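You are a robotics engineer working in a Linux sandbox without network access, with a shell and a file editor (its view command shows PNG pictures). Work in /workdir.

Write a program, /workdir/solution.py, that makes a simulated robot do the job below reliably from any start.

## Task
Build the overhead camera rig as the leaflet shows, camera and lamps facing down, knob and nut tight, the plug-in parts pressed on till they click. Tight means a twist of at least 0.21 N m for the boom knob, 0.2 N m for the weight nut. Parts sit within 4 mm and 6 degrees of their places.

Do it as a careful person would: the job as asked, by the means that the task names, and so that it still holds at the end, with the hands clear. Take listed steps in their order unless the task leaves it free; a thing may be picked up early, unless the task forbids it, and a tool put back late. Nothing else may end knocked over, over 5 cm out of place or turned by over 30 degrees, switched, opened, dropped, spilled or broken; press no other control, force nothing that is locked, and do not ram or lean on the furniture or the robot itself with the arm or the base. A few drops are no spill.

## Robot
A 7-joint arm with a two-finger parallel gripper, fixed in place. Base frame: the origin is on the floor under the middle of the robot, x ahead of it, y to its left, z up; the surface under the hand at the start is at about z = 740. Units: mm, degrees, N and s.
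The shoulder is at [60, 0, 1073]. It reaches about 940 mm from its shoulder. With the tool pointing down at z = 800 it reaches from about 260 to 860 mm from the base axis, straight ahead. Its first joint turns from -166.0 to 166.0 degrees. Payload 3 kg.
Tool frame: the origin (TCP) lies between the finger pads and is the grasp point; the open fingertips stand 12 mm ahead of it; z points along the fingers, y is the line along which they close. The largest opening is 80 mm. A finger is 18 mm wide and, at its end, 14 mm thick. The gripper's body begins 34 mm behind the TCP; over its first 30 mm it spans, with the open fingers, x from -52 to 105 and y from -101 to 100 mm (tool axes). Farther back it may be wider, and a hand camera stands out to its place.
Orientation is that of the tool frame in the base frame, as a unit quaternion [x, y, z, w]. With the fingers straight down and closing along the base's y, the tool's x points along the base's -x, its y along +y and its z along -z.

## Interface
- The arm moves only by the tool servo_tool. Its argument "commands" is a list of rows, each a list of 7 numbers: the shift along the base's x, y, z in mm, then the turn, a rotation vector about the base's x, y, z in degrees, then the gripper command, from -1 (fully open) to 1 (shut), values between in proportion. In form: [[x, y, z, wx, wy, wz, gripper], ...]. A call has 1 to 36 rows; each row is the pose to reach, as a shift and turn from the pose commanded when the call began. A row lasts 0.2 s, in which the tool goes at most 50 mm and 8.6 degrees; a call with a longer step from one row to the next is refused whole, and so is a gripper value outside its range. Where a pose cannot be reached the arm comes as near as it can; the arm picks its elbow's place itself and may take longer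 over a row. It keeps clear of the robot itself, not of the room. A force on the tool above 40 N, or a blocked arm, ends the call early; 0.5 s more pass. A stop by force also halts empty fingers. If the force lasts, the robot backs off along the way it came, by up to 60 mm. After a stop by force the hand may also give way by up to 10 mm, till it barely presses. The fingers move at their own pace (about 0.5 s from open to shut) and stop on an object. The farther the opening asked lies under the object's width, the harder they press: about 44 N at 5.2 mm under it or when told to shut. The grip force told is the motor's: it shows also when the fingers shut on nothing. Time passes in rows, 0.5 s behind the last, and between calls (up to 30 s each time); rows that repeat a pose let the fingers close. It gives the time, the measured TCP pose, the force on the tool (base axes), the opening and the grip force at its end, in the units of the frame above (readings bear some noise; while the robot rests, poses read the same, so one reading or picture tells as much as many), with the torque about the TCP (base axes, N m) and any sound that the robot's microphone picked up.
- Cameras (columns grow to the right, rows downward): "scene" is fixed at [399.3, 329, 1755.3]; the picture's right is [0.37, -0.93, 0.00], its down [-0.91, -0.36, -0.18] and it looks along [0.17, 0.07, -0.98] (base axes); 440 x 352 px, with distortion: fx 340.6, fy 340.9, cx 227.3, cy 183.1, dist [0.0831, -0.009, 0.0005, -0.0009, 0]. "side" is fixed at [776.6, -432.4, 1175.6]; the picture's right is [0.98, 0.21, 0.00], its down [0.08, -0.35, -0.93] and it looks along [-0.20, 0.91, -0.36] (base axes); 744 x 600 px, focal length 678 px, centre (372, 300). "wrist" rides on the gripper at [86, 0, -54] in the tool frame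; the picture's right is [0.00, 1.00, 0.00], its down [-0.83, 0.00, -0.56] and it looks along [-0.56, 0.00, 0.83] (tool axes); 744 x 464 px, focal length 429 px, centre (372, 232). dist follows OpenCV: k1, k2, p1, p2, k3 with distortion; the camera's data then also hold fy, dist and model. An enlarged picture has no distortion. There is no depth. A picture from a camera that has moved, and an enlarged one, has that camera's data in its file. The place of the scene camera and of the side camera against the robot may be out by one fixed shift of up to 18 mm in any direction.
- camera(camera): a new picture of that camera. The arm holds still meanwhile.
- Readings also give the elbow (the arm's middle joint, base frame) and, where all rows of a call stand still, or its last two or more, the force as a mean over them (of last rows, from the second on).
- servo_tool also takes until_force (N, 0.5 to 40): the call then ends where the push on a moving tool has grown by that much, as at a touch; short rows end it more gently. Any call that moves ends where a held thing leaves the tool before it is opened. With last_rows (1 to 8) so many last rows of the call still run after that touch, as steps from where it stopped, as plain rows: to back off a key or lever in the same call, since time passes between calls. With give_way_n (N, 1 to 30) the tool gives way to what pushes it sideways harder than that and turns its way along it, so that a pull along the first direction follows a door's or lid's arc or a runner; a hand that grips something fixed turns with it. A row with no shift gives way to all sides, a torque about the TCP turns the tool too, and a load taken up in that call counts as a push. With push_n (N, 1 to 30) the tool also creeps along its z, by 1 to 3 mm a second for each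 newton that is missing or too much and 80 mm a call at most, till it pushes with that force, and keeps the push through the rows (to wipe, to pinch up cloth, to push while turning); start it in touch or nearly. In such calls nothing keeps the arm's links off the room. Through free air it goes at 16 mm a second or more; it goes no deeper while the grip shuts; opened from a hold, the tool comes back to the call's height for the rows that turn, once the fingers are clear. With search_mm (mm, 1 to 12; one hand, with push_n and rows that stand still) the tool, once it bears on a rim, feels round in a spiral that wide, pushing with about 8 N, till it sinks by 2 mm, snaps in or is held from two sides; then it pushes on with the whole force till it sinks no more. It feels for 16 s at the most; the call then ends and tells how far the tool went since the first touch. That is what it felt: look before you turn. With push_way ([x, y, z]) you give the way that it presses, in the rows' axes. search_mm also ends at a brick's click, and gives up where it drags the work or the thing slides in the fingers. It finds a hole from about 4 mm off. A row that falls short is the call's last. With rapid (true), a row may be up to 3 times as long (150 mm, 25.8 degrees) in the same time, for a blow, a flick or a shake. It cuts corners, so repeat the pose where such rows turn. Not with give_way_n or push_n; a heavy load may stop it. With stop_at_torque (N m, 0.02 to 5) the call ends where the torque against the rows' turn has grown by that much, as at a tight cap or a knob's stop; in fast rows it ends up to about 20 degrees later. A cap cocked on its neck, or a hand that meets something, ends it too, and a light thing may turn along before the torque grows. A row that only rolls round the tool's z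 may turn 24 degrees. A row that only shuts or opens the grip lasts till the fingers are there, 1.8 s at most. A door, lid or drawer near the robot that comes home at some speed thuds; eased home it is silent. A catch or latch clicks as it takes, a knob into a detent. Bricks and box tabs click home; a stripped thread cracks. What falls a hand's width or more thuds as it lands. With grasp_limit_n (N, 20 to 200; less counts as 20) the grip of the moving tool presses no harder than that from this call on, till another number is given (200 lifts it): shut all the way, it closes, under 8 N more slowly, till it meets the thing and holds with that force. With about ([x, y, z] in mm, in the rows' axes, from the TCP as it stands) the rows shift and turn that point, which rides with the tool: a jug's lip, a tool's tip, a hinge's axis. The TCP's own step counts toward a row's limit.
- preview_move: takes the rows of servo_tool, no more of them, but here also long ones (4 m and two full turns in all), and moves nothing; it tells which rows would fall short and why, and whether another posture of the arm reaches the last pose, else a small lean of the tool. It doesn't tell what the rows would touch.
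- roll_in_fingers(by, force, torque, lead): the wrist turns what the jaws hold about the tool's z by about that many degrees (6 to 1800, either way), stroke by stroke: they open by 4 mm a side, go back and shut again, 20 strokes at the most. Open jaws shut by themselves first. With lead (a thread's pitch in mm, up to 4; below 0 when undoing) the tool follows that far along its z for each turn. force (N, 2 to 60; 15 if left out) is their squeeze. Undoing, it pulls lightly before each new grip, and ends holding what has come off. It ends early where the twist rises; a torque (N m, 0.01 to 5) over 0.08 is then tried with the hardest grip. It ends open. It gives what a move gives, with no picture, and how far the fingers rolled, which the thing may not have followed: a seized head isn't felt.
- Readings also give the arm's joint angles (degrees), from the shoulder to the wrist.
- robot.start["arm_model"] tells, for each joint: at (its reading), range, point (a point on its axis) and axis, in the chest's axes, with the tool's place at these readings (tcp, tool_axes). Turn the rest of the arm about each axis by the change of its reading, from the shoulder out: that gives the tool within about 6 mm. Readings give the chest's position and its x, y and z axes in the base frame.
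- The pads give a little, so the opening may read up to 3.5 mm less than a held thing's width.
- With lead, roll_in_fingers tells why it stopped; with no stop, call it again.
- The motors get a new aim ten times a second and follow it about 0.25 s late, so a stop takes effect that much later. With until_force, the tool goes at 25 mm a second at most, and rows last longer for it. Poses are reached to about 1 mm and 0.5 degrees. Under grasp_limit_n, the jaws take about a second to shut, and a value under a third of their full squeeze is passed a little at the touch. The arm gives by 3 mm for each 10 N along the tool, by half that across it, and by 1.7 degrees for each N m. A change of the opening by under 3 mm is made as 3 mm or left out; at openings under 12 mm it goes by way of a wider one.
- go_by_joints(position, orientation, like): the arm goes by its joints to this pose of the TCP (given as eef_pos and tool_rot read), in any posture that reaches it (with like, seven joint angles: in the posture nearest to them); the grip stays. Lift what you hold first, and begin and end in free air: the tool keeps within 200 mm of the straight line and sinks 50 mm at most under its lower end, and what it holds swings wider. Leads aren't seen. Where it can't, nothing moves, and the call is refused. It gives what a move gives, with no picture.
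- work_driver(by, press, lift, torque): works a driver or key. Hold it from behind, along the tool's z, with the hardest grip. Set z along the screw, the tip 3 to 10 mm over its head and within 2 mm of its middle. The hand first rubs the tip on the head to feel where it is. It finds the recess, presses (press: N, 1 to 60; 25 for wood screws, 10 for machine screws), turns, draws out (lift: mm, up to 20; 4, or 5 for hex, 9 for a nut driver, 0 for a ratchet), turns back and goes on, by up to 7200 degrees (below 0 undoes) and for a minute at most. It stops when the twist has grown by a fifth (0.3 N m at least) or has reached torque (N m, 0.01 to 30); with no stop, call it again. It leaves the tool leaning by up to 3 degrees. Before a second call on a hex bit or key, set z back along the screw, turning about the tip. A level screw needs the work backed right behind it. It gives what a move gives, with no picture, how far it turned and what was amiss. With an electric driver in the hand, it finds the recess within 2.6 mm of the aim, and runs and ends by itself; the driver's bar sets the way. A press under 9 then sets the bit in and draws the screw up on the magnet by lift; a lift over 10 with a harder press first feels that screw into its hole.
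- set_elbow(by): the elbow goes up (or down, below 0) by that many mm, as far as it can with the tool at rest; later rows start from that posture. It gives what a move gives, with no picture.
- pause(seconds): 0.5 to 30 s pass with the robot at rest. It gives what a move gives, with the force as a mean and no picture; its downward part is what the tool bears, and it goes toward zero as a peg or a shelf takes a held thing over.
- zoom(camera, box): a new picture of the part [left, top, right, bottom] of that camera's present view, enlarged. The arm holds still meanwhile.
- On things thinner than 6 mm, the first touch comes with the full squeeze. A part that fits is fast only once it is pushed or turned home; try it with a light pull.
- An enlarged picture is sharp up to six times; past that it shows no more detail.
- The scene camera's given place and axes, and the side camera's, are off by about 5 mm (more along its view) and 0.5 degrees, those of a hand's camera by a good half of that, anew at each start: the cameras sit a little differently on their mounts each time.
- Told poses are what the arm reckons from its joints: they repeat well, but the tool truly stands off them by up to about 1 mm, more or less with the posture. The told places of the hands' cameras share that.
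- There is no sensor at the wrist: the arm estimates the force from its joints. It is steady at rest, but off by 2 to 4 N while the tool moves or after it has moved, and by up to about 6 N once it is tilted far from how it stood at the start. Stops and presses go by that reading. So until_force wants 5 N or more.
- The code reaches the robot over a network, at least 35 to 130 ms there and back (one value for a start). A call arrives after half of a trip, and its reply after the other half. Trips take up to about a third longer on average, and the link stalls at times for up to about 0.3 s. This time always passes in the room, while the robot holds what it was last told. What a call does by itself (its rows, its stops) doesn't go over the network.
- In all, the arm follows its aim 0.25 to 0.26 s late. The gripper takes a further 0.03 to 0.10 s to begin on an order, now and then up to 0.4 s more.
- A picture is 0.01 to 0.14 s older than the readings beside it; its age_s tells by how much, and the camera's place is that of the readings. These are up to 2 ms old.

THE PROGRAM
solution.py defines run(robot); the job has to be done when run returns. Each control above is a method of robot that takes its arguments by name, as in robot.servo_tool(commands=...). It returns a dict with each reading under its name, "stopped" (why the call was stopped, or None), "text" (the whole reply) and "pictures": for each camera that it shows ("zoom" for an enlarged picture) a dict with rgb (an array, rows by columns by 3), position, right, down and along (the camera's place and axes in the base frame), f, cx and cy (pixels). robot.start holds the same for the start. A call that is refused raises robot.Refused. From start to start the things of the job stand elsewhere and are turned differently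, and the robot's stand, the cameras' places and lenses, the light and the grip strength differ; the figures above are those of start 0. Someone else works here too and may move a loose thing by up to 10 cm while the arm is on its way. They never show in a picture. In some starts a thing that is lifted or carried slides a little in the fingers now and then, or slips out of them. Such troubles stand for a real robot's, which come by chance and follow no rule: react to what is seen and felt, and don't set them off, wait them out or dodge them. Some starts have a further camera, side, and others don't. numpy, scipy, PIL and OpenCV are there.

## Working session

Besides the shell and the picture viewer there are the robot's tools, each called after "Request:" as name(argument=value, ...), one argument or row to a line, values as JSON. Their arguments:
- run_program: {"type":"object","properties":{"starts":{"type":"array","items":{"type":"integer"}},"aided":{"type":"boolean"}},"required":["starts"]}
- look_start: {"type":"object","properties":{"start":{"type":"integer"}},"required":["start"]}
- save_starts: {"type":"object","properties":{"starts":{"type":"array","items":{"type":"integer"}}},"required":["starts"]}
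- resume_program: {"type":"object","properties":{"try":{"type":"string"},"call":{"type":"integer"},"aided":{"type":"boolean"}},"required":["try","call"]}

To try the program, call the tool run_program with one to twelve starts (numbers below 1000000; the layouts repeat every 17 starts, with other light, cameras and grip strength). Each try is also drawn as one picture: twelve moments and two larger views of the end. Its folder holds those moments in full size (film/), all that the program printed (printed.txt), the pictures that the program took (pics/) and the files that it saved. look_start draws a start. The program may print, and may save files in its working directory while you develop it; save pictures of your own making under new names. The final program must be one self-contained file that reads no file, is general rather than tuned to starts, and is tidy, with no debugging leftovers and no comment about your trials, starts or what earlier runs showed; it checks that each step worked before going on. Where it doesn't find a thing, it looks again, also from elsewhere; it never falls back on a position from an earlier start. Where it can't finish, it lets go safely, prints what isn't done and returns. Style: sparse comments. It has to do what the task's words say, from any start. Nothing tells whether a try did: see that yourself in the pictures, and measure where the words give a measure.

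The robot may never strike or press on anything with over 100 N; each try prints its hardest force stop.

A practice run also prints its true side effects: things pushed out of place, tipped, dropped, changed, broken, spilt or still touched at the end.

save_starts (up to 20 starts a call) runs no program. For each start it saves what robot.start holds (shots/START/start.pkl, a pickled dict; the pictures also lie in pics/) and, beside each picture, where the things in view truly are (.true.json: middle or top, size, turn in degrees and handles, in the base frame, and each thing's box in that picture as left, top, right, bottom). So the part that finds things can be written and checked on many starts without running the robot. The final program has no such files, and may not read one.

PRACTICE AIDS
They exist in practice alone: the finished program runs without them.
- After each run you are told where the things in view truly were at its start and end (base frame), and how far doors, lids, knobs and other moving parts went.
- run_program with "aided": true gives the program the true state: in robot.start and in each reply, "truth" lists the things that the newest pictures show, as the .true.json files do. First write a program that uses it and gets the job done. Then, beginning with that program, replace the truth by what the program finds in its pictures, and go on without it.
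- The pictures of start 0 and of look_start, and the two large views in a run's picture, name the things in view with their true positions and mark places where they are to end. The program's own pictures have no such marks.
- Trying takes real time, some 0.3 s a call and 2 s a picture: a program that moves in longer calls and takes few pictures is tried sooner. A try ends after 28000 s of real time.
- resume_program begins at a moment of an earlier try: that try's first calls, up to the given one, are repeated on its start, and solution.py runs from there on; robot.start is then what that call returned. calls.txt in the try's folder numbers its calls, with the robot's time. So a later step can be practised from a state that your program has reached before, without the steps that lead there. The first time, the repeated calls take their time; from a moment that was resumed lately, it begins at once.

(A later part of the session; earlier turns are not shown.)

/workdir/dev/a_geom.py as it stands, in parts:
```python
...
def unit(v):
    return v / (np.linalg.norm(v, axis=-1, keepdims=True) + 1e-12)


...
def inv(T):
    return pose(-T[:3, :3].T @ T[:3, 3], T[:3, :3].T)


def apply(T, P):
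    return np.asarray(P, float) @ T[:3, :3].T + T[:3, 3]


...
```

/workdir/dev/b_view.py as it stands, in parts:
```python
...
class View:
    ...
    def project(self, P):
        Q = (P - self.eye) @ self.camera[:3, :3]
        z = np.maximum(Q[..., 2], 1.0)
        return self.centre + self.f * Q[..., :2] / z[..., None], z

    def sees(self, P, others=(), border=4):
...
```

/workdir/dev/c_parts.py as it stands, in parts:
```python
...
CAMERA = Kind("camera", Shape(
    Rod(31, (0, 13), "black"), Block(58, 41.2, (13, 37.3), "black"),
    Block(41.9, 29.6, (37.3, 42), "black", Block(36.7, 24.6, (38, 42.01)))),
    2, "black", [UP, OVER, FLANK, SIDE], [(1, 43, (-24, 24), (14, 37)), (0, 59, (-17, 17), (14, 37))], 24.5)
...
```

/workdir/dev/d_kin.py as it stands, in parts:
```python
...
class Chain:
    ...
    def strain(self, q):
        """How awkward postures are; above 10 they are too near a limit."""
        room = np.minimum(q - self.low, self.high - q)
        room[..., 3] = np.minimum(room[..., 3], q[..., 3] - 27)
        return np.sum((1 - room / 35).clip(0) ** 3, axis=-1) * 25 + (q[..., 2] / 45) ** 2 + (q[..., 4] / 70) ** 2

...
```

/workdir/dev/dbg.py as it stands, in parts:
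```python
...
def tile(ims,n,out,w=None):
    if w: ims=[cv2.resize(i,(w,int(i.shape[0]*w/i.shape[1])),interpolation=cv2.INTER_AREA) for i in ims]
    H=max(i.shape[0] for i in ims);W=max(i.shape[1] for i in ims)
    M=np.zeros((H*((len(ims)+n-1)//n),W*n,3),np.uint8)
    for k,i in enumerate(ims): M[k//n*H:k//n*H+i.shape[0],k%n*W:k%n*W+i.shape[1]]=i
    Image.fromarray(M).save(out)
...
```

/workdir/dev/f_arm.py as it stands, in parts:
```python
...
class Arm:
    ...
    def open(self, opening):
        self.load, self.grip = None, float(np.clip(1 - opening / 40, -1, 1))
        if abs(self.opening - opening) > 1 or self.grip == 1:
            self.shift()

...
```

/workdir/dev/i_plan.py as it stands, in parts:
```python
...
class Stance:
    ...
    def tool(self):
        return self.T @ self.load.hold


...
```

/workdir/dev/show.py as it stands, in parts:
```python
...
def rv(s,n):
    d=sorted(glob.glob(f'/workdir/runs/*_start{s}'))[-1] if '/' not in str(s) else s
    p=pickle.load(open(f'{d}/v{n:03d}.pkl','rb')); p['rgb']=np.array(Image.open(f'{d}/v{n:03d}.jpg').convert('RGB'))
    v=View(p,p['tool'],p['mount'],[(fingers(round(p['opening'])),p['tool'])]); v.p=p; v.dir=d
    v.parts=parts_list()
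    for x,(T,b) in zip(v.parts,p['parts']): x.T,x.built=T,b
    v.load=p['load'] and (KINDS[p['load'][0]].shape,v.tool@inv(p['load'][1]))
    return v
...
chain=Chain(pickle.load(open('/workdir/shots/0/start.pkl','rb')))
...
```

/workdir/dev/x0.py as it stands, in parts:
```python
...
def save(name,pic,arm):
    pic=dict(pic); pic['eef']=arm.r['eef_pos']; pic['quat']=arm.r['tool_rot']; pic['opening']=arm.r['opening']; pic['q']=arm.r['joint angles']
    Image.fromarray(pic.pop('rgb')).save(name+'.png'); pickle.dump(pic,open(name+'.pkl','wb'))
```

```bash
cd /workdir/dev; cat k_job.py z_dev.py
```

```text
PITCH, TWIST, THREAD = 1.25, 0.4, 7.5


class Builder(Scout):
    """Takes the parts and puts them on, checking each."""

    def stand(self, part, poses, lead=None, future=False):
        others = self.things(part) + (self.future() if future else [])
        return Stand(self.chain, self.bench, part.kind, poses, others, lead)

    def future(self):
        """The parts that are yet to come on the rig, at their places."""
        poses = assembled(self.parts, self.site if not self.base.built else self.base.T)
        return [(part.kind.shape, T) for part, T in poses.items() if not part.built]

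    def creep(self, tool, step=4.0):
        """A slow straight move that gives up at a touch."""
        for _ in range(3):
            idle = self.arm.force
            self.arm.line(tool, step, until_force=7)
            if not self.arm.stopped:
                return self.arm.reach(tool, step)
            if np.linalg.norm(self.arm.force - idle) > 5:
                break
        if gap(self.arm.tool, tool)[0] > 1.5:
            raise Trouble("the hand met something")

    def take(self, part, stance):
        """Grip and lift a part; False if it turns out to lie otherwise than planned for."""
        arm, planned = self.arm, part.T
        self.way_out = Z
        self.travel(shifted(stance.tool, stance.back), stance.q)
        arm.open(stance.opening)
        views = [self.look()]
        self.examine(part, views)
        self.refresh(views, part)
        far, angle = gap(*(T @ pose(part.kind.shape.middle) for T in (planned, part.T)))
        if far > 4 or angle > 6 or any(p.T is None for p in self.parts):
            return False
        self.way_out = unit(stance.back)
        self.creep(shifted(part.T @ inv(planned) @ stance.tool, stance.back * 0.5))
        self.examine(part, views + [self.look()])
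        self.creep(part.T @ inv(planned) @ stance.tool)
        arm.open(0)
        log("grip", part.kind.name, stance.load.width, arm.opening, arm.force)  # DEV
        if abs(arm.opening + 0.5 - stance.load.width) > 4:
            arm.open(stance.opening)
            raise Trouble(f"the fingers missed the {part.kind.name}")
        arm.load, part.T, self.way_out = dataclasses.replace(stance.load, width=arm.opening), None, Z
        self.gauge([self.look()])
        arm.line(shifted(arm.tool, (stance.lift + (part.lead if part.perched else 0)) * Z), 8)
        return True

    def press(self, goal, force, idle):
        """Go down till the held part bears with a force or clicks; gives the height left above the goal."""
        arm = self.arm
        for _ in range(45):
            felt, left = arm.force - idle, arm.tool[2, 3] - goal[2, 3]
            if "snap" in arm.sounds or felt[2] > force or left < -5:
                break
            if felt[2] < 4 and left > 1.5:
                arm.line(shifted(arm.tool, -(left + 0.5) * Z), 1.2, until_force=6)
            else:
                aside = (felt[:2] - felt[:2].clip(-3, 3)) * 0.12 * (felt[2] > 7)
                arm.shift((*aside, -np.clip((force - felt[2]) / 3, 0.8, 2)))
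        log("press", force, arm.force - idle, arm.tool[:3, 3] - goal[:3, 3], arm.sounds)  # DEV
        return arm.tool[2, 3] - goal[2, 3]

    def ease(self, idle):
        for _ in range(4):
            felt = self.arm.force - idle
            if np.linalg.norm(felt) > 5:
                self.arm.shift(felt * (0.12, 0.12, 0.35))

    def let_go(self, part, stance):
        arm = self.arm
        part.T, self.way_out = arm.tool @ inv(arm.load.hold), unit(stance.back)
        arm.open(stance.opening)
        arm.line(shifted(arm.tool, stance.back), 10)

    def set_down(self, part, stance):
        """Put the held part on the table."""
        arm = self.arm
        self.travel(shifted(stance.T @ arm.load.hold, (stance.lift + 10) * Z), stance.q)
        self.gauge([self.look()])
        goal = stance.T @ arm.load.hold
        arm.reach(shifted(goal, 12 * Z), 6)
        idle, arm.sounds = arm.force, ""
        left = self.press(goal, 5, idle)
        if left < -5 or left > 12:
            raise Trouble(f"the {part.kind.name} does not stand on the table")
        self.let_go(part, stance)
        part.T, part.perched = stance.T, False
        self.bench.claim(*part.item)
        self.examine(part, [self.look()])

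    def parking(self, part, rest, spot):
        """The stand for a part at a free spot; a lying one points across the arm, which can then lean along it."""
        heading = np.arctan2(rest[1, 2], rest[0, 2])
        if abs(rest[2, 2]) < 0.7:
            yaws = np.radians(self.bearing(spot) + np.array([90, -90, 60, -60, 120, -120])) - heading
        else:
            yaws = np.radians(np.arange(0, 360 / part.kind.symmetry, 30) if part.kind.symmetry else [0])
        rest = shifted(rest, self.bench.height * Z)
        return self.stand(part, [placed(rest, (*spot[:2], yaw)) for yaw in yaws], future=True)

    def spots_for(self, part, near):
        return parking_spots(self.bench, self.chain.shoulder, self.things(part) + self.future(), part.kind, near)

    def move_aside(self, part):
        """Set a part down where it is easier to take, more upright if that can be done; False if it can't be moved."""
        source = self.stand(part, [part.T])
        if transfer(source, patience=1):
            rests = [r for r in sorted(part.kind.rests, key=lambda r: -r[2, 2]) if r[2, 2] > part.T[2, 2] - 0.5]
            for rest, spot in itertools.product(rests, self.spots_for(part, part.T[:3, 3])):
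                stances = transfer(source, self.parking(part, rest, spot), patience=4)
                if stances:
                    log("aside", part.kind.name, spot, rest[2, 2], [round(s.cost, 1) for s in stances])  # DEV
                    if self.take(part, stances[0]):
                        self.set_down(part, stances[1])
                    return True
        return False

    def unload(self, part):
        """Put the held part down at a free spot, as it is held."""
        for spot, rest in itertools.product(self.spots_for(part, self.arm.tool[:3, 3]), part.kind.rests):
            stance = self.parking(part, rest, spot).best(self.arm.load)
            if stance:
                return self.set_down(part, stance)
        raise Trouble(f"there is no place to put the {part.kind.name} down")

    def make_room(self, part):
        """Move a loose neighbour that keeps the hand from a part."""
        loose = [p for p in self.parts[1:] if p is not part and p.T is not None and not p.built]
        for other in sorted(loose, key=lambda p: gap(p.T, part.T)[0])[:4]:
            without = Stand(self.chain, self.bench, part.kind, [part.T], self.things(part, other))
            if transfer(without, patience=1) and self.move_aside(other):
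                return
        raise Trouble(f"the hand can't get at the {part.kind.name}")

    def fetch(self, part):
        """One move that brings a part nearer to its seat; gives the stance there once the part is in hand."""
        twins = [p for p in self.parts if p.kind is part.kind and not p.built and p.T is not None]
        for twin in [part] if part.perched else sorted(twins, key=lambda p: gap(p.T, self.base.T)[0]):
            stances = transfer(self.stand(twin, [twin.T]), self.stand(twin, [part.seat], part.lead))
            if stances:
                part.T, twin.T, part.tumbled, twin.tumbled = twin.T, part.T, twin.tumbled, part.tumbled
                log("fetch", part.kind.name, [(round(s.cost, 1), round(lean(-s.tool[:3, 2]))) for s in stances], stances[0].load.hold[:3, 3])  # DEV
                return stances[1] if self.take(part, stances[0]) else None
        if not self.move_aside(part):
            self.make_room(part)
        return None

    def aim(self, part, views):
        """Measure the held part and its seat in the views; gives the seat."""
        self.gauge(views)
        if self.track(views) < 0.3 and self.track(views, lost=True) < 0.3:
            raise Trouble("the rig is not where it was")
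        parent, within = part.parent, (apply(part.seat, part.lead / 2 * Z), 55)
        D, score = fit([parent.item], views, (1, 1, 0.4, 0.2, 0.2, 2), self.rig(parent), (1.2, 0.6, 0.3), within=within)
        log("aim", round(score, 2), (D @ part.seat - part.seat)[:3, 3], rotvec(D))  # DEV
        return D @ part.seat if score > 0.3 else part.seat

    def put_on(self, part, stance):
        """Bring the held part over its seat and let it in."""
        arm, joint, views = self.arm, part.kind.joint, []
        turned = inv(nearest_alike(part.kind, part.seat, stance.T)) @ stance.T
        turned = inv(part.seat) @ nearest_alike(part.kind, part.seat, stance.T) @ pose(R=turned[:3, :3])
        above = shifted(part.seat @ turned @ arm.load.hold, (part.lead + 6) * Z)
        for tool in self.lookouts(self.look(), above, stance.q, apply(part.seat, part.lead * Z), part.parent):
            self.travel(tool, stance.q)
            views.append(self.look())
        seat = self.aim(part, views)
        self.travel(shifted(seat @ turned @ arm.load.hold, (part.lead + 6) * Z), stance.q)
        self.gauge([self.look()])
        goal = seat @ turned @ arm.load.hold
        arm.reach(shifted(goal, (part.lead + 3) * Z), 4)
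        idle, arm.sounds, rest = arm.force, "", THREAD if joint == "screw" else 0
        left = self.press(goal, 8, idle)
        if left > rest + 2.5:
            left = self.press(goal, 14, idle)
        if left > rest + 2.5 and "snap" not in arm.sounds:
            self.ease(idle)
            arm.shift(rows=2, push_n=10, push_way=[0, 0, -1], search_mm=4)
            left = self.press(goal, 10, idle)
        if left > rest + 3 and "snap" not in arm.sounds:
            self.ease(idle)
            arm.line(shifted(arm.tool, (part.lead + 10 - left) * Z), 4)
            raise Trouble(f"the {part.kind.name} does not go in")
        if joint == "snap":
            self.press(goal, 31, idle)
            part.fast = "snap" in arm.sounds
        self.ease(idle)
        self.let_go(part, stance)
        part.T, part.perched = shifted(seat, rest * Z), True

    def inspect(self, part):
        """Look at a part that should be on its seat; it counts as built if it is home there."""
        arm, views = self.arm, [self.look()]
        top = apply(part.seat, part.kind.shape.size[2] * Z)
        for tool in self.lookouts(views[0], arm.tool, arm.q, top, part):
            self.travel(tool, arm.q)
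            views.append(self.look())
        self.track(views)
        self.judge(part, views)

    def judge(self, part, views):
        seat, fits = part.seat, []
        for up in (0, 4, 8, 14):
            start = shifted(seat, up * Z)
            D, score = fit([(part.kind.shape, start)], views, (1.5, 1.5, 3, 2, 2, 3), self.rig(part), (2, 1, 0.5))
            fits.append((score - 0.003 * up, D @ start))
        score, T = max(fits, key=lambda f: f[0])
        paint = match(part.kind, T, uncovered(views, []))
        off, angle = apply(T, part.kind.shape.middle) - apply(seat, part.kind.shape.middle), gap(T, seat)[1]
        log("judge", part.kind.name, round(score, 2), round(paint, 2), off, round(angle, 1), part.fast)  # DEV
        part.perched = score > 0.35 and paint > 0.3
        part.built = part.perched and part.fast and np.linalg.norm(off) < 2.6 and angle < 5
        part.T = T if part.perched else None
        if part.built:
            part.T = pose(seat[:3, 3], seat[:3, :3]) if part.kind.joint == "screw" else T @ pose()
            part.T = pose(T[:3, 3] * (1, 1, 0) + seat[2, 3] * Z, turn(Z, rotvec(T @ inv(seat))[2]) @ seat[:3, :3])

    def over(self, part, height, opening):
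        """Bring the upright hand over a part on the rig; gives its pose with the TCP at a height on the part."""
        room, best = self.bench.room(self.things(part)), (-np.inf, None, None)
        for yaw in range(0, 360, 15):
            tool = pose(apply(part.T, height * Z), turn(Z, yaw) @ DOWN)
            q, strain = self.chain.posture(tool)
            if strain < 11:
                mark = min(room.spare_for(*self.chain.forward(q), opening), 6) - strain - abs(q[6] - self.arm.q[6]) / 60
                best = max(best, (mark, tool, q), key=lambda b: b[0])
        if best[1] is None:
            raise Trouble(f"the arm can't stand over the {part.kind.name}")
        self.way_out = Z
        self.travel(shifted(best[1], 45 * Z), best[2])
        self.arm.open(opening)
        return best[1]

    def tighten(self, part):
        arm, width = self.arm, part.kind.grips[0][1]
        tool = self.over(part, 15.5, width + 12)
        self.creep(tool)
        for _ in range(5):
            arm.call("roll_in_fingers", by=1800, force=15, torque=TWIST, lead=PITCH)
            arm.grip = 1 - arm.opening / 40
            log("roll", arm.stopped, arm.tool[:3, 3] - part.seat[:3, 3], arm.sounds)  # DEV
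            part.fast = "twist" in str(arm.stopped)
            arm.line(pose((*tool[:2, 3], max(arm.tool[2, 3], part.seat[2, 3] + 15)), tool[:3, :3]), 6)
            if arm.stopped or part.fast:
                break
        arm.line(shifted(arm.tool, 60 * Z), 10)

    def push_home(self, part):
        """Press on a plug-in part with the shut fingers."""
        arm = self.arm
        tool = self.over(part, part.kind.shape.size[2] + 12, 0)
        self.creep(shifted(tool, 6 * Z))
        idle, arm.sounds = arm.force, ""
        self.press(tool, 33, idle)
        part.fast = "snap" in arm.sounds
        self.ease(idle)
        arm.line(shifted(tool, 50 * Z), 10)

    def advance(self, part):
        """One step towards a part being home."""
        lost = next((p for p in self.parts if p.T is None and not p.missing), None)
        if self.arm.load:
            stance = self.stand(part, [part.seat], part.lead).best(self.arm.load) if part.misses % 3 else None
            if not stance:
                return self.unload(part)
        elif lost or part.T is None:
            return self.search(lost or part)
        elif part.perched and not part.fast and gap(part.T, part.seat)[0] < (10 if part.kind.joint == "screw" else 3.5):
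            (self.tighten if part.kind.joint == "screw" else self.push_home)(part)
            return self.inspect(part)
        elif not (stance := self.fetch(part)):
            return None
        self.put_on(part, stance)
        return self.inspect(part)

    def regroup(self, part):
        """Get the hand out of whatever it was doing."""
        arm = self.arm
        q = self.chain.forward(arm.q)
        if self.room().spare_for(*q, arm.opening, arm.load) < 10:
            arm.line(shifted(arm.tool, 40 * self.way_out), 4, until_force=12)
        if part.T is None and not arm.load:
            part.tumbled, part.perched = True, False
            if gap(arm.tool, part.seat)[0] < 160:
                part.T = part.seat
                self.inspect(part)

    def build(self, part):
        for _ in range(16):
            try:
                self.advance(part)
            except Trouble as trouble:
                log("TROUBLE", trouble)  # DEV
                part.misses += 1
                if part.misses > 6:
                    raise
                with contextlib.suppress(Trouble):
                    self.regroup(part)
            if part.built:
                return
        raise Trouble(f"the {part.kind.name} does not get home")

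    def lay_out(self):
        """Choose where the boom will point, and clear away what the rig would put out of reach."""
        base, best = self.base, (np.inf, [], None)
        for site in [base.T @ S for S in BASE.alike()] + [None]:
            if site is None and best[0] > 16:
                for site in roomy_sites(self.bench, self.chain.shoulder, self.things(base)):
                    work, blocked = effort(self.chain, self.bench, self.parts, site, best[0] - 4)
                    best = min(best, (work + 4, blocked, site), key=lambda b: b[0])
            elif site is not None:
                best = min(best, (*effort(self.chain, self.bench, self.parts, site, best[0]), site), key=lambda b: b[0])
        _, blocked, self.site = best
        log("site", round(best[0], 1), self.site[:3, 3], self.site[:3, 0], [p.kind.name for p in blocked])  # DEV
        while gap(base.T, self.site)[0] > 15:
            stances = transfer(self.stand(base, [base.T]), self.stand(base, [self.site]))
            if not stances:
                raise Trouble("the base can't be moved within reach")
            if self.take(base, stances[0]):
                self.set_down(base, stances[1])
        base.T, base.built = nearest_alike(BASE, base.T, self.site), True
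        for part in blocked:
            for _ in range(3):
                before = part.T
                if not self.move_aside(part) or gap(before, part.T)[0] > 30:
                    break

    def work(self):
        self.way_out = Z
        self.survey()
        self.lay_out()
        for part in self.parts[1:]:
            self.build(part)
        self.arm.line(shifted(self.arm.tool, 60 * Z))


def run(robot):
    builder = Builder(robot)
    try:
        builder.work()
    except Trouble as trouble:
        print(f"Stopped: {trouble}.")
    undone = [part.kind.name for part in builder.parts if not part.built]
    print("Not done: " + ", ".join(undone) if undone else "The rig is built.")


import pickle, time, traceback
from PIL import Image
np.set_printoptions(precision=1, suppress=True, linewidth=200)
LOG = open("log.txt", "w")
DEV = dict(n=0, t=0, job=None, truth={})
def log(*a): print(f"{DEV['t']:.0f}|{DEV['n']}", *a, file=LOG, flush=True)
_note, _look, _init, _run = Arm.note, Scout.look, Scout.__init__, run
def note(self, reply):
    _note(self, reply); DEV["t"] = reply["time"]
    if reply.get("heard") or self.stopped and "push" not in self.stopped and "force" not in self.stopped: log("  reply", str(self.stopped)[:90], reply.get("heard"))
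def look(self):
    v = _look(self); DEV["n"] += 1; name = f"v{DEV['n']:03d}"
    Image.fromarray(v.rgb).save(name + ".jpg", quality=97)
    L = self.arm.load
    pickle.dump(dict(f=v.f, cx=v.centre[0] + .5, cy=v.centre[1] + .5, tool=v.tool, mount=v.mount, opening=self.arm.opening, q=self.arm.q,
        load=L and (L.kind.name, L.hold), parts=[(p.T, p.built) for p in self.parts], table=self.bench.height), open(name + ".pkl", "wb"))
    return v
def init(self, robot): _init(self, robot); DEV["job"] = self
Arm.note, Scout.look, Scout.__init__ = note, look, init
def run(robot):
    try: _run(robot)
    except Exception: log(traceback.format_exc()); print("CRASH", traceback.format_exc()[-300:])
    pickle.dump({k: v for k, v in vars(DEV["job"].bench).items() if k != "boards"}, open("bench.pkl", "wb"))
    log("END cpu", round(time.process_time()))
```

```bash
cd /workdir/dev; cat env.py show.py; cat ../lg.sh; cat lay.py | head -30; cat t12.py; ls ../runs | tail -20
```

```text
import os,sys
os.environ['OMP_NUM_THREADS']='1'
import glob
for f in sorted(glob.glob('/workdir/dev/[a-k]_*.py')): exec(open(f).read())
exec(open('/workdir/dev/dbg.py').read())
cv2.setNumThreads(1)
log=print
def lv(name):
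    p=pickle.load(open(name+'.pkl','rb')); p['rgb']=np.array(Image.open(name+'.png').convert('RGB'))
    v=View(p,p['tool'],p['mount'],[(fingers(round(p['opening'])),p['tool'])]); v.p=p; return v
exec(open('/workdir/dev/env.py').read())
KINDS={k.name:k for k in kinds().values()}
def rv(s,n):
    d=sorted(glob.glob(f'/workdir/runs/*_start{s}'))[-1] if '/' not in str(s) else s
    p=pickle.load(open(f'{d}/v{n:03d}.pkl','rb')); p['rgb']=np.array(Image.open(f'{d}/v{n:03d}.jpg').convert('RGB'))
    v=View(p,p['tool'],p['mount'],[(fingers(round(p['opening'])),p['tool'])]); v.p=p; v.dir=d
    v.parts=parts_list()
    for x,(T,b) in zip(v.parts,p['parts']): x.T,x.built=T,b
    v.load=p['load'] and (KINDS[p['load'][0]].shape,v.tool@inv(p['load'][1]))
    return v
def bench_of(v):
    B=Bench(740,np.zeros(3)); B.__dict__.update(pickle.load(open(v.dir+'/bench.pkl','rb'))); return B
chain=Chain(pickle.load(open('/workdir/shots/0/start.pkl','rb')))
if __name__=='__main__':
    ims=[]
    for a in sys.argv[3:]:
        s,ns=a.split(':')
        for n in ns.split(','):
            v=rv(s,int(n.strip('r'))); th=[x.item for x in v.parts if x.T is not None]; im=v.rgb.copy()
            if 'r' not in n:
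                if v.load: im=draw(v,[v.load],col=(255,0,255),im=im); v.blinds.append(v.load)
                for t in th: im=draw(v,[t],[o for o in th if o is not t],im=im)
            cv2.putText(im,f'{s}:{n}',(4,22),0,0.8,(255,255,0),2); ims.append(im)
    tile(ims,int(sys.argv[1]),'/tmp/m.png',int(sys.argv[2]))
d=$(ls -d runs/*_start$1 | tail -1); sed -e 's/np.float64(\([^)]*\))/\1/g' -e 's/  */ /g' $d/log.txt | grep -v -E "${2:-identify|calibration}" | cut -c1-${3:-130}
import json,glob,pickle,numpy as np
import cv2
from PIL import Image
ims=[]
allt={}
for s in range(17):
    T={}
    for f in sorted(glob.glob(f'shots/{s}/pics/*.true.json')):
        for t in json.load(open(f))['things']:
            T[(t['name'],tuple(t['centre']))]=t
    allt[s]=list(T.values())
    d=pickle.load(open(f'shots/{s}/start.pkl','rb'))
    im=np.full((440,440,3),255,np.uint8)
    def px(p): return (int(220-p[1]*0.22),int(300-p[0]*0.22))
    base=[t for t in T.values() if t['name']=='rig base'][0]
    c=np.array(base['centre'][:2])
    def px(p): return (int(220-(p[1]-c[1])*0.5),int(220-(p[0]-c[0])*0.5))
    for r in (300,500,798): cv2.circle(im,px((60,0)),int(r*.5),(200,200,200),1)
    for t in T.values():
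        a=np.radians(t['yaw']); sx,sy,sz=t['size']
        if t['tilt']>60: sx=sz
        u=np.array([np.cos(a),np.sin(a)]);v=np.array([-u[1],u[0]]);p=np.array(t['centre'][:2])
        col={'rig base':(0,0,0),'boom arm':(100,100,100),'thick pole':(0,0,255),'thin pole':(0,200,255),'boom knob':(255,128,0),'foam windshield':(255,0,0),'plug-in microphone':(255,0,255),'camera battery':(0,180,0)}.get(t['name'],(150,150,0))
        cv2.polylines(im,[np.array([px(p+i*u*sx/2+j*v*sy/2) for i,j in((1,1),(1,-1),(-1,-1),(-1,1))])],True,col,2)
        if t['tilt']>60 or t['name']=='boom arm': cv2.line(im,px(p),px(p+u*sx*.7),col,1)
    cv2.putText(im,f"{s} r={np.hypot(c[0]-60,c[1]):.0f} az={np.degrees(np.arctan2(c[1],c[0]-60)):.0f} yaw {base['yaw']:.0f}",(5,20),0,.6,(0,0,0),2)
    ims.append(im)
    print(s,[ (t['name'],t['centre'],t['size'],t['yaw']) for t in T.values() if t['name'] not in('rig base','boom arm','counterweight','small camera','puck lamp','thick pole','thin pole','boom knob','weight nut','camera battery','plug-in microphone','foam windshield')][:1], len(T))
pickle.dump(allt,open('dev/layouts.pkl','wb'))
ims.append(ims[0]*0+255)
__name__='x'; exec(open('/workdir/dev/t11.py').read())
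def why(s,idx,k=0,n=14):
    B,parts=world(s); parts[0].T=parts[0].T@pose(R=turn(Z,90*k)); parts[0].built=True
    for p in parts[1:idx]: p.T=p.seat; p.built=True
    p=parts[idx]; a=Stand(chain,B,p.kind,[p.T],[x.item for x in parts if x is not p])
    H,W,C,Bg=holds(p.kind); r=a.rough_costs(); least=C+r.min(axis=0); seen=set(); rows=[]
    for i in np.argsort(least):
        if least[i]==np.inf: break
        for j in range(len(a.poses)):
            if (Bg[i],j) in seen or r[j,i]==np.inf: continue
            seen.add((Bg[i],j)); T=a.poses[j]@H[i]; q,st=chain.posture(T)
            if st>25: continue
            balls=chain.forward(q)[1]; R=a.room; h=hand(int(W[i]+8))
            P=apply(inv(T),R.points); out=np.maximum(h.lo-P[:,None],P[:,None]-h.hi).clip(0); D=np.linalg.norm(out,axis=2)-h.margins-R.extra[:,None]; pi,bi=np.unravel_index(D.argmin(),D.shape)
            ball=(R.tree.query(balls[:,:3])[0]-balls[:,3]-10)
            rows.append((min(D.min(),ball.min(),11-st),f"lean{lean(-T[:3,2]):.0f} w{W[i]} z{T[2,3]-740:.0f} strain{st:.0f} hand{D.min():.0f}(box{bi} at {R.points[pi].round()}) ball{ball.min():.0f}#{ball.argmin()} own{h.spare(apply(inv(H[i]),p.kind.shape.cloud)):.1f} st={a.stance(a.poses[j],Load(p.kind,H[i],W[i])) is not None} rank{len({b for b,_ in seen})}"))
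    print(s,p.kind.name,p.T[:3,3].round(),len(H),len(rows))
    for r in sorted(rows,reverse=True)[:n]: print('  ',r[1])
why(34,3,n=4); why(34,9,n=4); why(36,10,n=4); why(36,13,3,n=3); why(38,14,n=3)
007_start31
007_start33
008_start10
009_start10
010_start10
011_start10
012_start10
013_start10
014_start27
015_start27
016_start27
017_start27
018_start34
018_start35
018_start36
018_start37
018_start38
018_start39
019_start54
019_start56
```

```bash
cd /workdir; sh lg.sh 54 identify 170 | head -70; sh lg.sh 56 identify 170 | head -70
```

```text
73|9 calibration 9 [ 2.2 -0.8 -1.5 -0.1 -0.1 -0.1 -0.9 0.4 0.2] 0.2897398593714898
73|9 calibration 9 [ 0.3 -0.2 -0.3 -0. -0. -0. -0. -0. 0.3] 0.2677668363895102
94|9 table 740.4 [0.4 0.3 1.7] stopped in row 17: the force on the tool changed by as much as was asked; the commanded pose now lies on the row's line, as far along as th
95|9 calibration 9 [ 0.1 -0. -0.2 -0. -0. 0. 0. -0. 0.2] 0.26893632119375727
95|9 calibration 9 [ 0. -0. 0. -0. -0. -0. 0. 0. 0.] 0.25433885978245496
95|9 site 7.6 [ 626.5 -246.2 740.4] [-1. 0.1 -0. ] []
95|9 aside thick pole [ 348.7 -479.8 740.4] 6.123233995736766e-17 [2.0, 2.0]
133|10 examine thick pole 0.66 0.78 [78.] [1.2 0.1]
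138|11 examine thick pole 0.68 0.83 [168.] [0.3 0. ]
146|11 grip thick pole 27 27.1 [ 1.3 -0.8 0.7]
146|12 gauge 0.56 0.62 [ 0.3 0.8 -0.3] [0.1 0.5 0.6]
162|13 gauge 0.53 0.6 [ 0.3 0.2 -1.3] [ 0.1 -1.8 -0.4]
170|13 press 5 [-1.4 1. 6.4] [-0.5 0. 1.6] 
173|14 examine thick pole 0.66 0.77 [74.] [1.6 0.4]
173|14 fetch thick pole [(2.1, 15), (7.9, 75)] [ 3.8 0. 71.2]
188|15 examine thick pole 0.75 0.63 [99.] [0.5 0.1]
192|16 examine thick pole 0.72 0.64 [181.] [0.5 0. ]
200|16 grip thick pole 27 27.1 [ 1.4 -0.3 0.2]
200|17 gauge 0.61 0.67 [-0.2 1. -0. ] [0.1 0.4 0.5]
222|20 gauge 0.61 0.72 [-2. -0.1 -0.5] [ 0.2 10.2 0.5]
222|20 track 0.83 [0.5 0.3]
222|20 aim 0.0 [0. 0. 0.] [0. 0. 0.]
230|21 gauge 0.68 0.8 [-0.5 0. -1.6] [-0. -3.7 -0.1]
297|21 press 8 [ 0.2 -2.8 1.7] [-0.1 -0.4 22.1] 
360|21 press 14 [-0.2 -1.6 1.8] [ 0. -0.4 22.1] 
366|21 reply stopped in row 2: it sank and bears again, or is held from two sides; the commanded pose i None
371|21 press 10 [-3.6 -0. 12.3] [-0.1 -4.4 16.8] 
374|21 TROUBLE the thick pole does not go in
388|24 gauge 0.6 0.68 [ 0.8 -0.1 2. ] [-0. 0.5 -0.1]
388|24 track 0.9 [0.4 0.4]
388|24 aim 0.61 [ 0.1 -0.3 -0.3] [-0. 0. 0.7]
393|25 gauge 0.66 0.72 [ 0.1 0. -0. ] [-0. -0. -0.]
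457|25 press 8 [ 1.2 -0.8 -0.3] [ 0.5 -0.2 16.7] 
520|25 press 14 [ 1.8 -0.4 -0.5] [ 0.8 0.3 16.6] 
540|25 press 10 [-1. 0.3 11. ] [-1.5 -3.6 12. ] 
543|25 TROUBLE the thick pole does not go in
556|28 gauge 0.5 0.59 [-3.4 -0.2 2.5] [-0. 0.5 -0.4]
556|28 track 0.91 [0.2 0.2]
556|28 aim 0.56 [ 0. -0.3 -0.4] [ 0. -0. 0.6]
562|29 gauge 0.6 0.66 [ 0. 0. -0.] [-0. -0.1 -0.1]
630|29 press 8 [ 1.2 -0.2 1.2] [0.2 0.7 7.6] 
692|29 press 14 [0.5 1.1 1.9] [0.3 1.2 6.9] 
709|29 reply stopped in row 2: it sank and bears again, or is held from two sides; the commanded pose i None
709|29 press 10 [1.6 1.2 7. ] [ -1.1 11.7 -16.1] 
709|29 press 31 [1.6 1.2 7. ] [ -1.1 11.7 -16.1] 
723|32 track 0.84 [0.2 0.5]
723|32 judge thick pole 0.24 0.55 [-0.3 0.5 -3.2] 5.2 False
761|37 track 0.64 [0.9 0.2]
785|40 track 0.62 [0.2 0. ]
808|43 track 0.62 [0.2 0.6]
808|43 TROUBLE the thick pole is not to be seen
846|48 track 0.65 [0.1 0.1]
870|51 track 0.63 [0.1 0.2]
896|54 track 0.63 [0.2 0.4]
896|54 TROUBLE the thick pole is not to be seen
936|59 track 0.66 [0.2 0.4]
960|62 track 0.63 [0.2 0.2]
985|65 track 0.63 [0. 0.1]
985|65 TROUBLE the thick pole is not to be seen
1026|70 track 0.65 [0.3 0. ]
1050|73 track 0.63 [0.1 0.3]
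1076|76 track 0.63 [0. 0.5]
1076|76 TROUBLE the thick pole is not to be seen
1116|81 track 0.65 [0.3 0.3]
1141|84 track 0.63 [0.1 0.1]
1166|87 track 0.63 [0.3 0. ]
1166|87 TROUBLE the thick pole is not to be seen
1166|87 END cpu 90
58|8 calibration 9 [ 3.5 -2.1 -1. -0.1 -0. 0.1 -3.3 -1.9 0.3] 0.43775549535955083
58|8 calibration 9 [ 0.3 -0.2 -0.4 -0. -0. 0. -0. -0. 0.4] 0.40498194760545053
76|8 table 739.9 [0.4 0.7 1.9] stopped in row 16: the force on the tool changed by as much as was asked; the commanded pose now lies on the row's line, as far along as th
77|8 calibration 9 [ 0. -0. 0. -0. -0. 0. 0. -0. 0.1] 0.3981379454345177
77|8 calibration 9 [ 0. -0. 0. -0. -0. 0. 0.1 -0. -0.1] 0.39832725371911026
77|8 site 6.0 [764.5 -23.5 740. ] [ 0.4 -0.9 -0. ] []
77|8 fetch thick pole [(5.5, 30), (6.7, 60)] [-3.8 0. 67.8]
123|9 examine thick pole 0.92 0.9 [93.] [1.2 0.1]
129|10 examine thick pole 0.92 0.91 [184.] [0.1 0. ]
136|10 grip thick pole 27 27.0 [-0.4 -0.5 0.2]
136|11 gauge 0.94 1.0 [-0.6 -0.9 -0.2] [ 0. 0.5 -0.7]
162|14 gauge 0.98 1.04 [ 0.1 -0.1 0. ] [-0.1 -0.3 0.4]
162|14 track 0.85 [0.1 0.6]
162|14 aim 0.73 [-0. 0. -0.1] [-0. -0. 0.4]
169|15 gauge 0.95 1.01 [ 0. -0. 0.] [-0. -0.1 0.1]
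181|15 press 8 [-2. -0.3 8.3] [-0.2 -0. 1.2] 
185|15 reply None snap
185|15 press 31 [-2.9 0.6 20.1] [-0.2 -0.1 -0.1] snap
202|18 track 0.76 [0.6 0.2]
202|18 judge thick pole 0.93 0.79 [ 0.2 0.2 -0. ] 0.6 True
202|18 fetch thin pole [(0.0, 0), (0.0, 0)] [ 0. 0. 83.2]
213|19 examine thin pole 0.83 0.95 [118.] [0.7 0.8]
220|20 examine thin pole 0.79 0.89 [224.] [0.1 0.1]
227|20 grip thin pole 23 22.3 [-0. -0.2 0.7]
227|21 gauge 0.74 0.8 [-1.1 -1. -0.3] [ 0.6 -0.3 -0.5]
243|24 gauge 0.78 0.84 [-0.1 0.1 -0.2] [ 0.1 0.2 -0.1]
243|24 track 0.92 [0.6 0.2]
243|24 aim 0.87 [-0.2 -0.1 -0.1] [-0. 0. 0.1]
248|25 gauge 0.82 0.88 [ 0.1 -0. -0.1] [ 0. 0. -0.]
260|25 press 8 [-2. -0.6 8.7] [ 0.6 -0.1 1.5] 
265|25 reply None snap
265|25 press 31 [-8.9 0.9 23.9] [0.3 0.1 0.1] snap
281|28 track 0.71 [0.3 0.4]
281|28 judge thin pole 0.85 0.96 [-0.1 -0.1 -0. ] 0.3 True
281|28 fetch boom [(1.5, 0), (0.0, 0)] [ 0. 0. 14.9]
291|29 examine boom 0.81 0.82 [173.] [0.5 0.1]
295|30 examine boom 0.81 0.88 [322.] [0.2 0. ]
301|30 grip boom 32 31.7 [0.4 0. 1.6]
301|31 gauge 0.84 0.9 [-0.7 -0.9 -0.1] [ 0. 0.3 -0.1]
318|34 gauge 0.85 0.91 [-0.1 -0.1 -0. ] [-0. -0.2 0.1]
318|34 track 0.87 [0.6 0.3]
318|34 aim 0.76 [ 0.1 -0. 0. ] [ 0. 0. -0.2]
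323|35 gauge 0.84 0.9 [ 0. -0. 0.] [-0. 0.1 0. ]
338|35 press 8 [0.8 3.2 8.9] [0.5 0.8 0.7] 
350|36 TROUBLE the arm does not reach its aim
350|36 TROUBLE the hand can't get at the boom
350|36 TROUBLE the hand can't get at the boom
350|36 TROUBLE the hand can't get at the boom
350|36 TROUBLE the hand can't get at the boom
350|36 TROUBLE the hand can't get at the boom
350|36 TROUBLE the hand can't get at the boom
350|36 END cpu 86
```

```bash
cd /workdir; python3 dev/show.py 2 700 54:11,12,16,17r,20r,21r; ls *.png start0/pics /tmp/*.png | head -40
```

```text
/tmp/all_scene.png
/tmp/all_side.png
/tmp/m.png
/tmp/site34.png
/tmp/site35.png
/tmp/site36.png
/tmp/site37.png
/tmp/site38.png
/tmp/site39.png

start0/pics:
000_scene.json
000_scene.png
000_side.json
000_side.png
000_wrist.json
000_wrist.pngls: cannot access '*.png': No such file or directory
```

View /tmp/m.png

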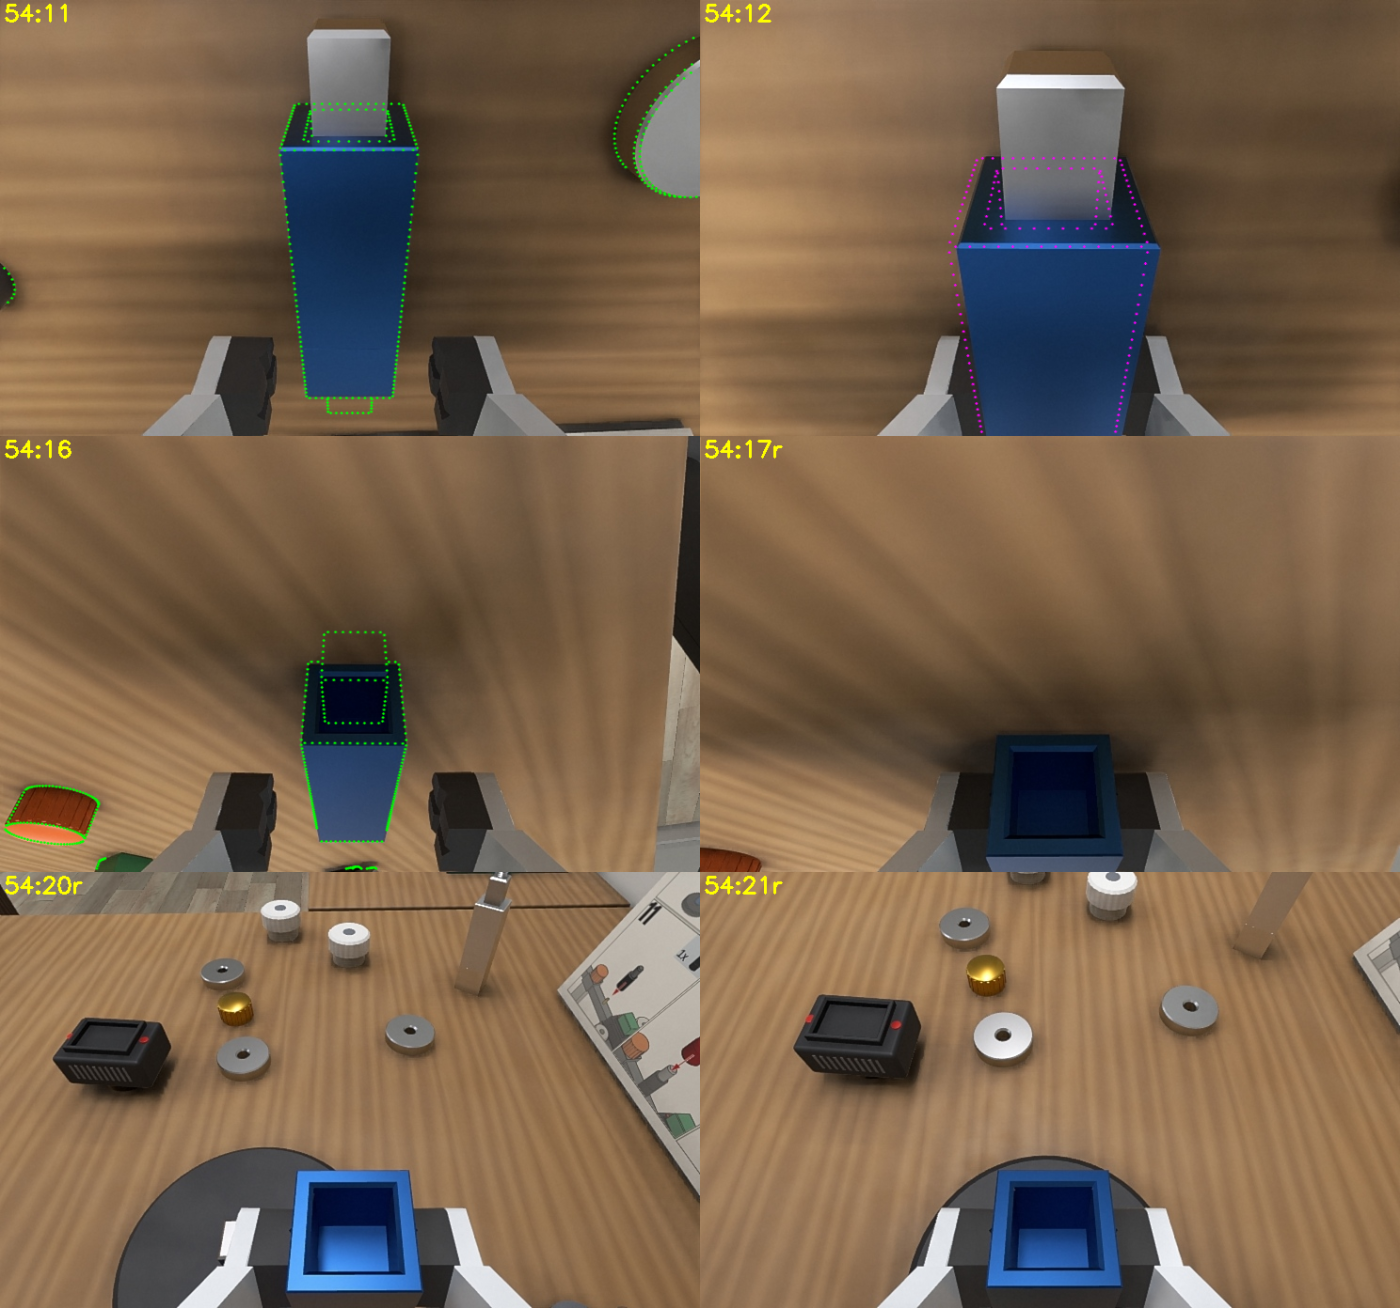

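```bash
cd /workdir; tail -12 runs/019_start56/calls.txt | cut -c1-260; cat > /tmp/a.py <<'E'
__name__='x'; exec(open('/workdir/dev/show.py').read())
np.set_printoptions(precision=1,suppress=True,linewidth=200)
for n in (35,36):
    v=rv(56,n); print(v.p['q'],v.tool[:3,3],v.tool[:3,0], chain.strain(v.p['q']))
print(chain.low,chain.high)
E
python3 /tmp/a.py; cat dev/t11.py | head -40
```

```text
219 336.1 s servo_tool
220 337.2 s servo_tool
221 338.4 s servo_tool
222 339.5 s servo_tool
223 340.6 s servo_tool
224 342.0 s servo_tool
225 344.3 s servo_tool
226 344.4 s camera
227 346.2 s servo_tool
228 347.3 s servo_tool
229 348.4 s servo_tool
230 349.6 s servo_tool
[  -1.9   32.7   -0.1   85.7    0.    61.9 -113.1] [762.8 -26.1 977.1] [ 0.4 -0.9 -0. ] 4.938271604938272e-06
[  -2.6   31.8    0.8   83.7   -0.1   65.1 -113.4] [ 763.6  -25.5 1000.1] [ 0.4 -0.9 -0. ] 0.00031809019904258
[-164.  -99. -164.    6. -164.  -33. -209.] [164.  99. 164. 174. 164. 179. 119.]
exec(open('/workdir/dev/env.py').read())
chain=Chain(pickle.load(open('/workdir/shots/0/start.pkl','rb')))
def world(s):
    d=glob.glob(f'/workdir/runs/01[89]_start{s}')[0]
    V=[lv(f'{d}/sv{k}') for k in range(5)]; L=layout(s); c=np.mean([t['centre'] for t in L],axis=0)
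    B=Bench(740,c); B.add_leaflet(*find_leaflet(V[2:],740)); parts=parts_list()
    for t in L:
        p=next(p for p in parts if p.kind is kinds()[t['name']] and p.T is None); U=truepose(t)
        p.T=shifted(U,(740-apply(U,p.kind.shape.corners)[:,2].min())*Z)
    B.chart(V,[p.item for p in parts]); return B,parts
if __name__=='__main__':
  for s in map(int,sys.argv[1:]):
        B,parts=world(s); t0=time.time(); o=[x.item for x in parts[1:]]
        site=roomy_sites(B,chain.shoulder,o)[0]
        r=transfer(Stand(chain,B,BASE,[parts[0].T],o),Stand(chain,B,BASE,[site],o))
        M=np.dstack([B.clutter*255,B.bare*160,B.bare*0]).astype(np.uint8)
        def dot(P,c):
            i,j=np.round((P-B.corner)/5).astype(int).clip(0,319).T[:2]; M[j,i]=c
        for x in parts: dot(apply(x.T,x.kind.shape.cloud),(255,255,255))
        line=[f'base{r and round(r[0].cost+r[1].cost)} by{gap(site,parts[0].T)[0]:.0f}']
        parts[0].T=site; parts[0].built=True
        for p in parts[1:]:
            o=[x.item for x in parts if x is not p]
            a=Stand(chain,B,p.kind,[p.T],o); b=Stand(chain,B,p.kind,[p.seat],o,p.lead)
            r=transfer(a,b)
            line.append(p.kind.name[:3]+(f'{r[0].cost+r[1].cost:.0f}' if r else '!'+('p' if transfer(a) else 'NOPICK')+('' if transfer(b) else 'NOSEAT')))
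            p.T=p.seat; p.built=True
        for x in parts: dot(apply(x.T,x.kind.shape.cloud),(0,0,255))
        dot(chain.shoulder+[[0,0,0],[5,0,0],[0,5,0],[5,5,0]],(255,255,0)); Image.fromarray(M[::-1]).save(f'/tmp/site{s}.png')
        print(s,f'{time.time()-t0:.0f}s',' '.join(line),flush=True)
```

```bash
cd /workdir; ls runs/019_start56 | grep -v '^v0'; ls runs; ls runs/001*/pics runs/002*/pics runs/003*/pics 2>/dev/null | head -60
```

```text
bench.pkl
calls.txt
film
film.png
log.txt
pics
printed.txt
solution.py
002_start0
003_start0
004_start10
005_start10
006_start10
007_start18
007_start19
007_start22
007_start24
007_start25
007_start26
007_start29
007_start30
007_start31
007_start33
008_start10
009_start10
010_start10
011_start10
012_start10
013_start10
014_start27
015_start27
016_start27
017_start27
018_start34
018_start35
018_start36
018_start37
018_start38
018_start39
019_start54
019_start56
runs/002_start0/pics:
000_scene.json
000_scene.png
000_side.json
000_side.png
000_wrist.json
000_wrist.png
001_zoom.json
001_zoom.png
002_zoom.json
002_zoom.png
003_zoom.json
003_zoom.png
004_zoom.json
004_zoom.png
005_zoom.json
005_zoom.png
006_zoom.json
006_zoom.png
007_zoom.json
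007_zoom.png

runs/003_start0/pics:
000_scene.json
000_scene.png
000_side.json
000_side.png
000_wrist.json
000_wrist.png
004_zoom.json
004_zoom.png
005_wrist.json
005_wrist.png
009_zoom.json
009_zoom.png
010_wrist.json
010_wrist.png
014_zoom.json
014_zoom.png
015_wrist.json
015_wrist.png
018_zoom.json
018_zoom.png
019_wrist.json
019_wrist.png
023_zoom.json
023_zoom.png
024_wrist.json
024_wrist.png
```

```bash
cd /workdir; python3 - <<'E'
from PIL import Image
import glob
fs=sorted(glob.glob('runs/002_start0/pics/00[1-7]_zoom.png'))
ims=[Image.open(f).convert('RGB') for f in fs]; print([i.size for i in ims])
W=Image.new('RGB',(4*372,2*300))
for k,i in enumerate(ims): W.paste(i.resize((372,int(372*i.size[1]/i.size[0]))),((k%4)*372,(k//4)*300))
W.save('/tmp/m.png')
E
```

```text
[(744, 600), (744, 600), (744, 600), (744, 600), (744, 600), (744, 600), (744, 600)]
```

View /tmp/m.png

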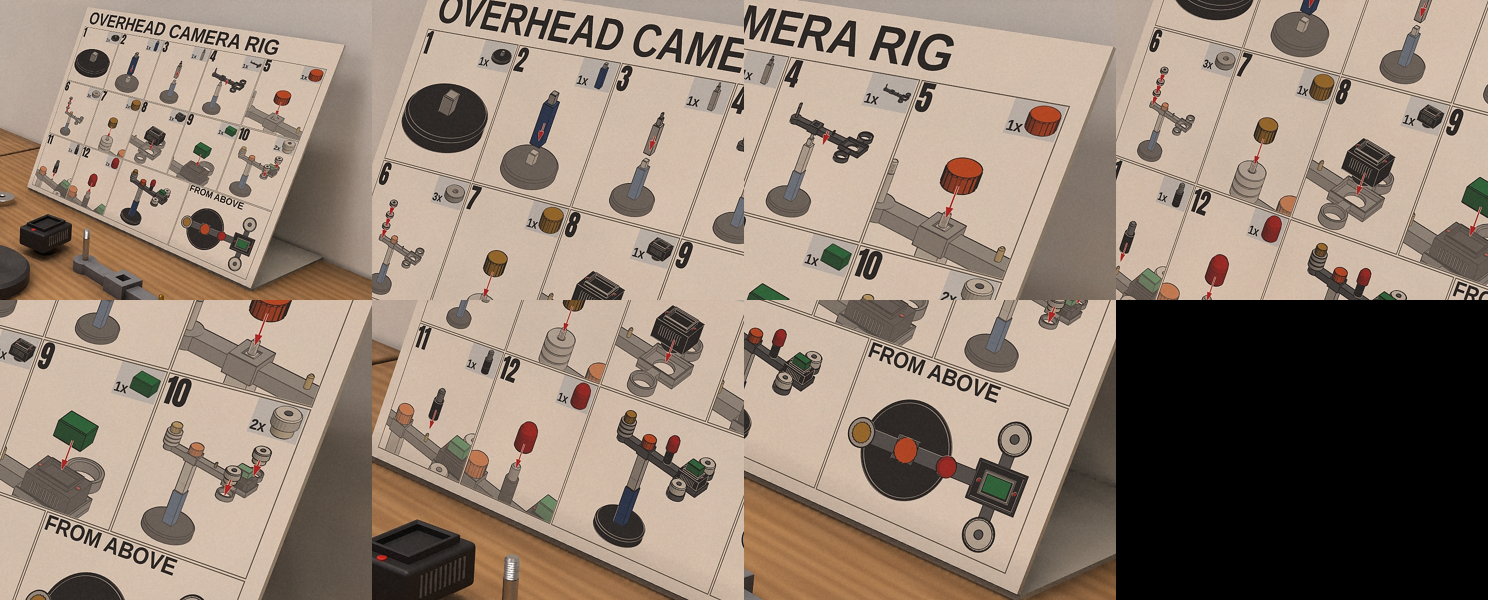

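```bash
cd /workdir; cat > /tmp/a.py <<'E'
__name__='x'; exec(open('/workdir/dev/show.py').read())
rows=[]
for s,N in ((54,44),(56,36)):
    T=rv(s,10).parts[9].T
    for n in range(1,N):
        v=rv(s,n); c=apply(T,CAMERA.shape.middle)
        if v.sees(c[None],border=50)[0]:
            e=apply(inv(T),v.eye)-CAMERA.shape.middle; uv,z=v.project(c); h=int(45*v.f/z)
            im=cv2.getRectSubPix(v.rgb,(2*h,2*h),tuple(map(float,uv))); im=cv2.resize(im,(240,240),interpolation=cv2.INTER_CUBIC)
            im=(255*(im/255.)**0.6).astype(np.uint8)
            cv2.putText(im,f'{s}:{n} az{np.degrees(np.arctan2(e[1],e[0])):.0f}',(2,18),0,.6,(255,255,0),2)
            rows.append((s,unit(e)[1]/z,im))
out=[]
for s in (54,56):
    r=sorted([x for x in rows if x[0]==s],key=lambda x:x[1]); out+=[x[2] for x in r[:3]+r[-3:]]
tile(out,6,'/tmp/m.png',240)
E
python3 /tmp/a.py
```

```text
(no output)
```

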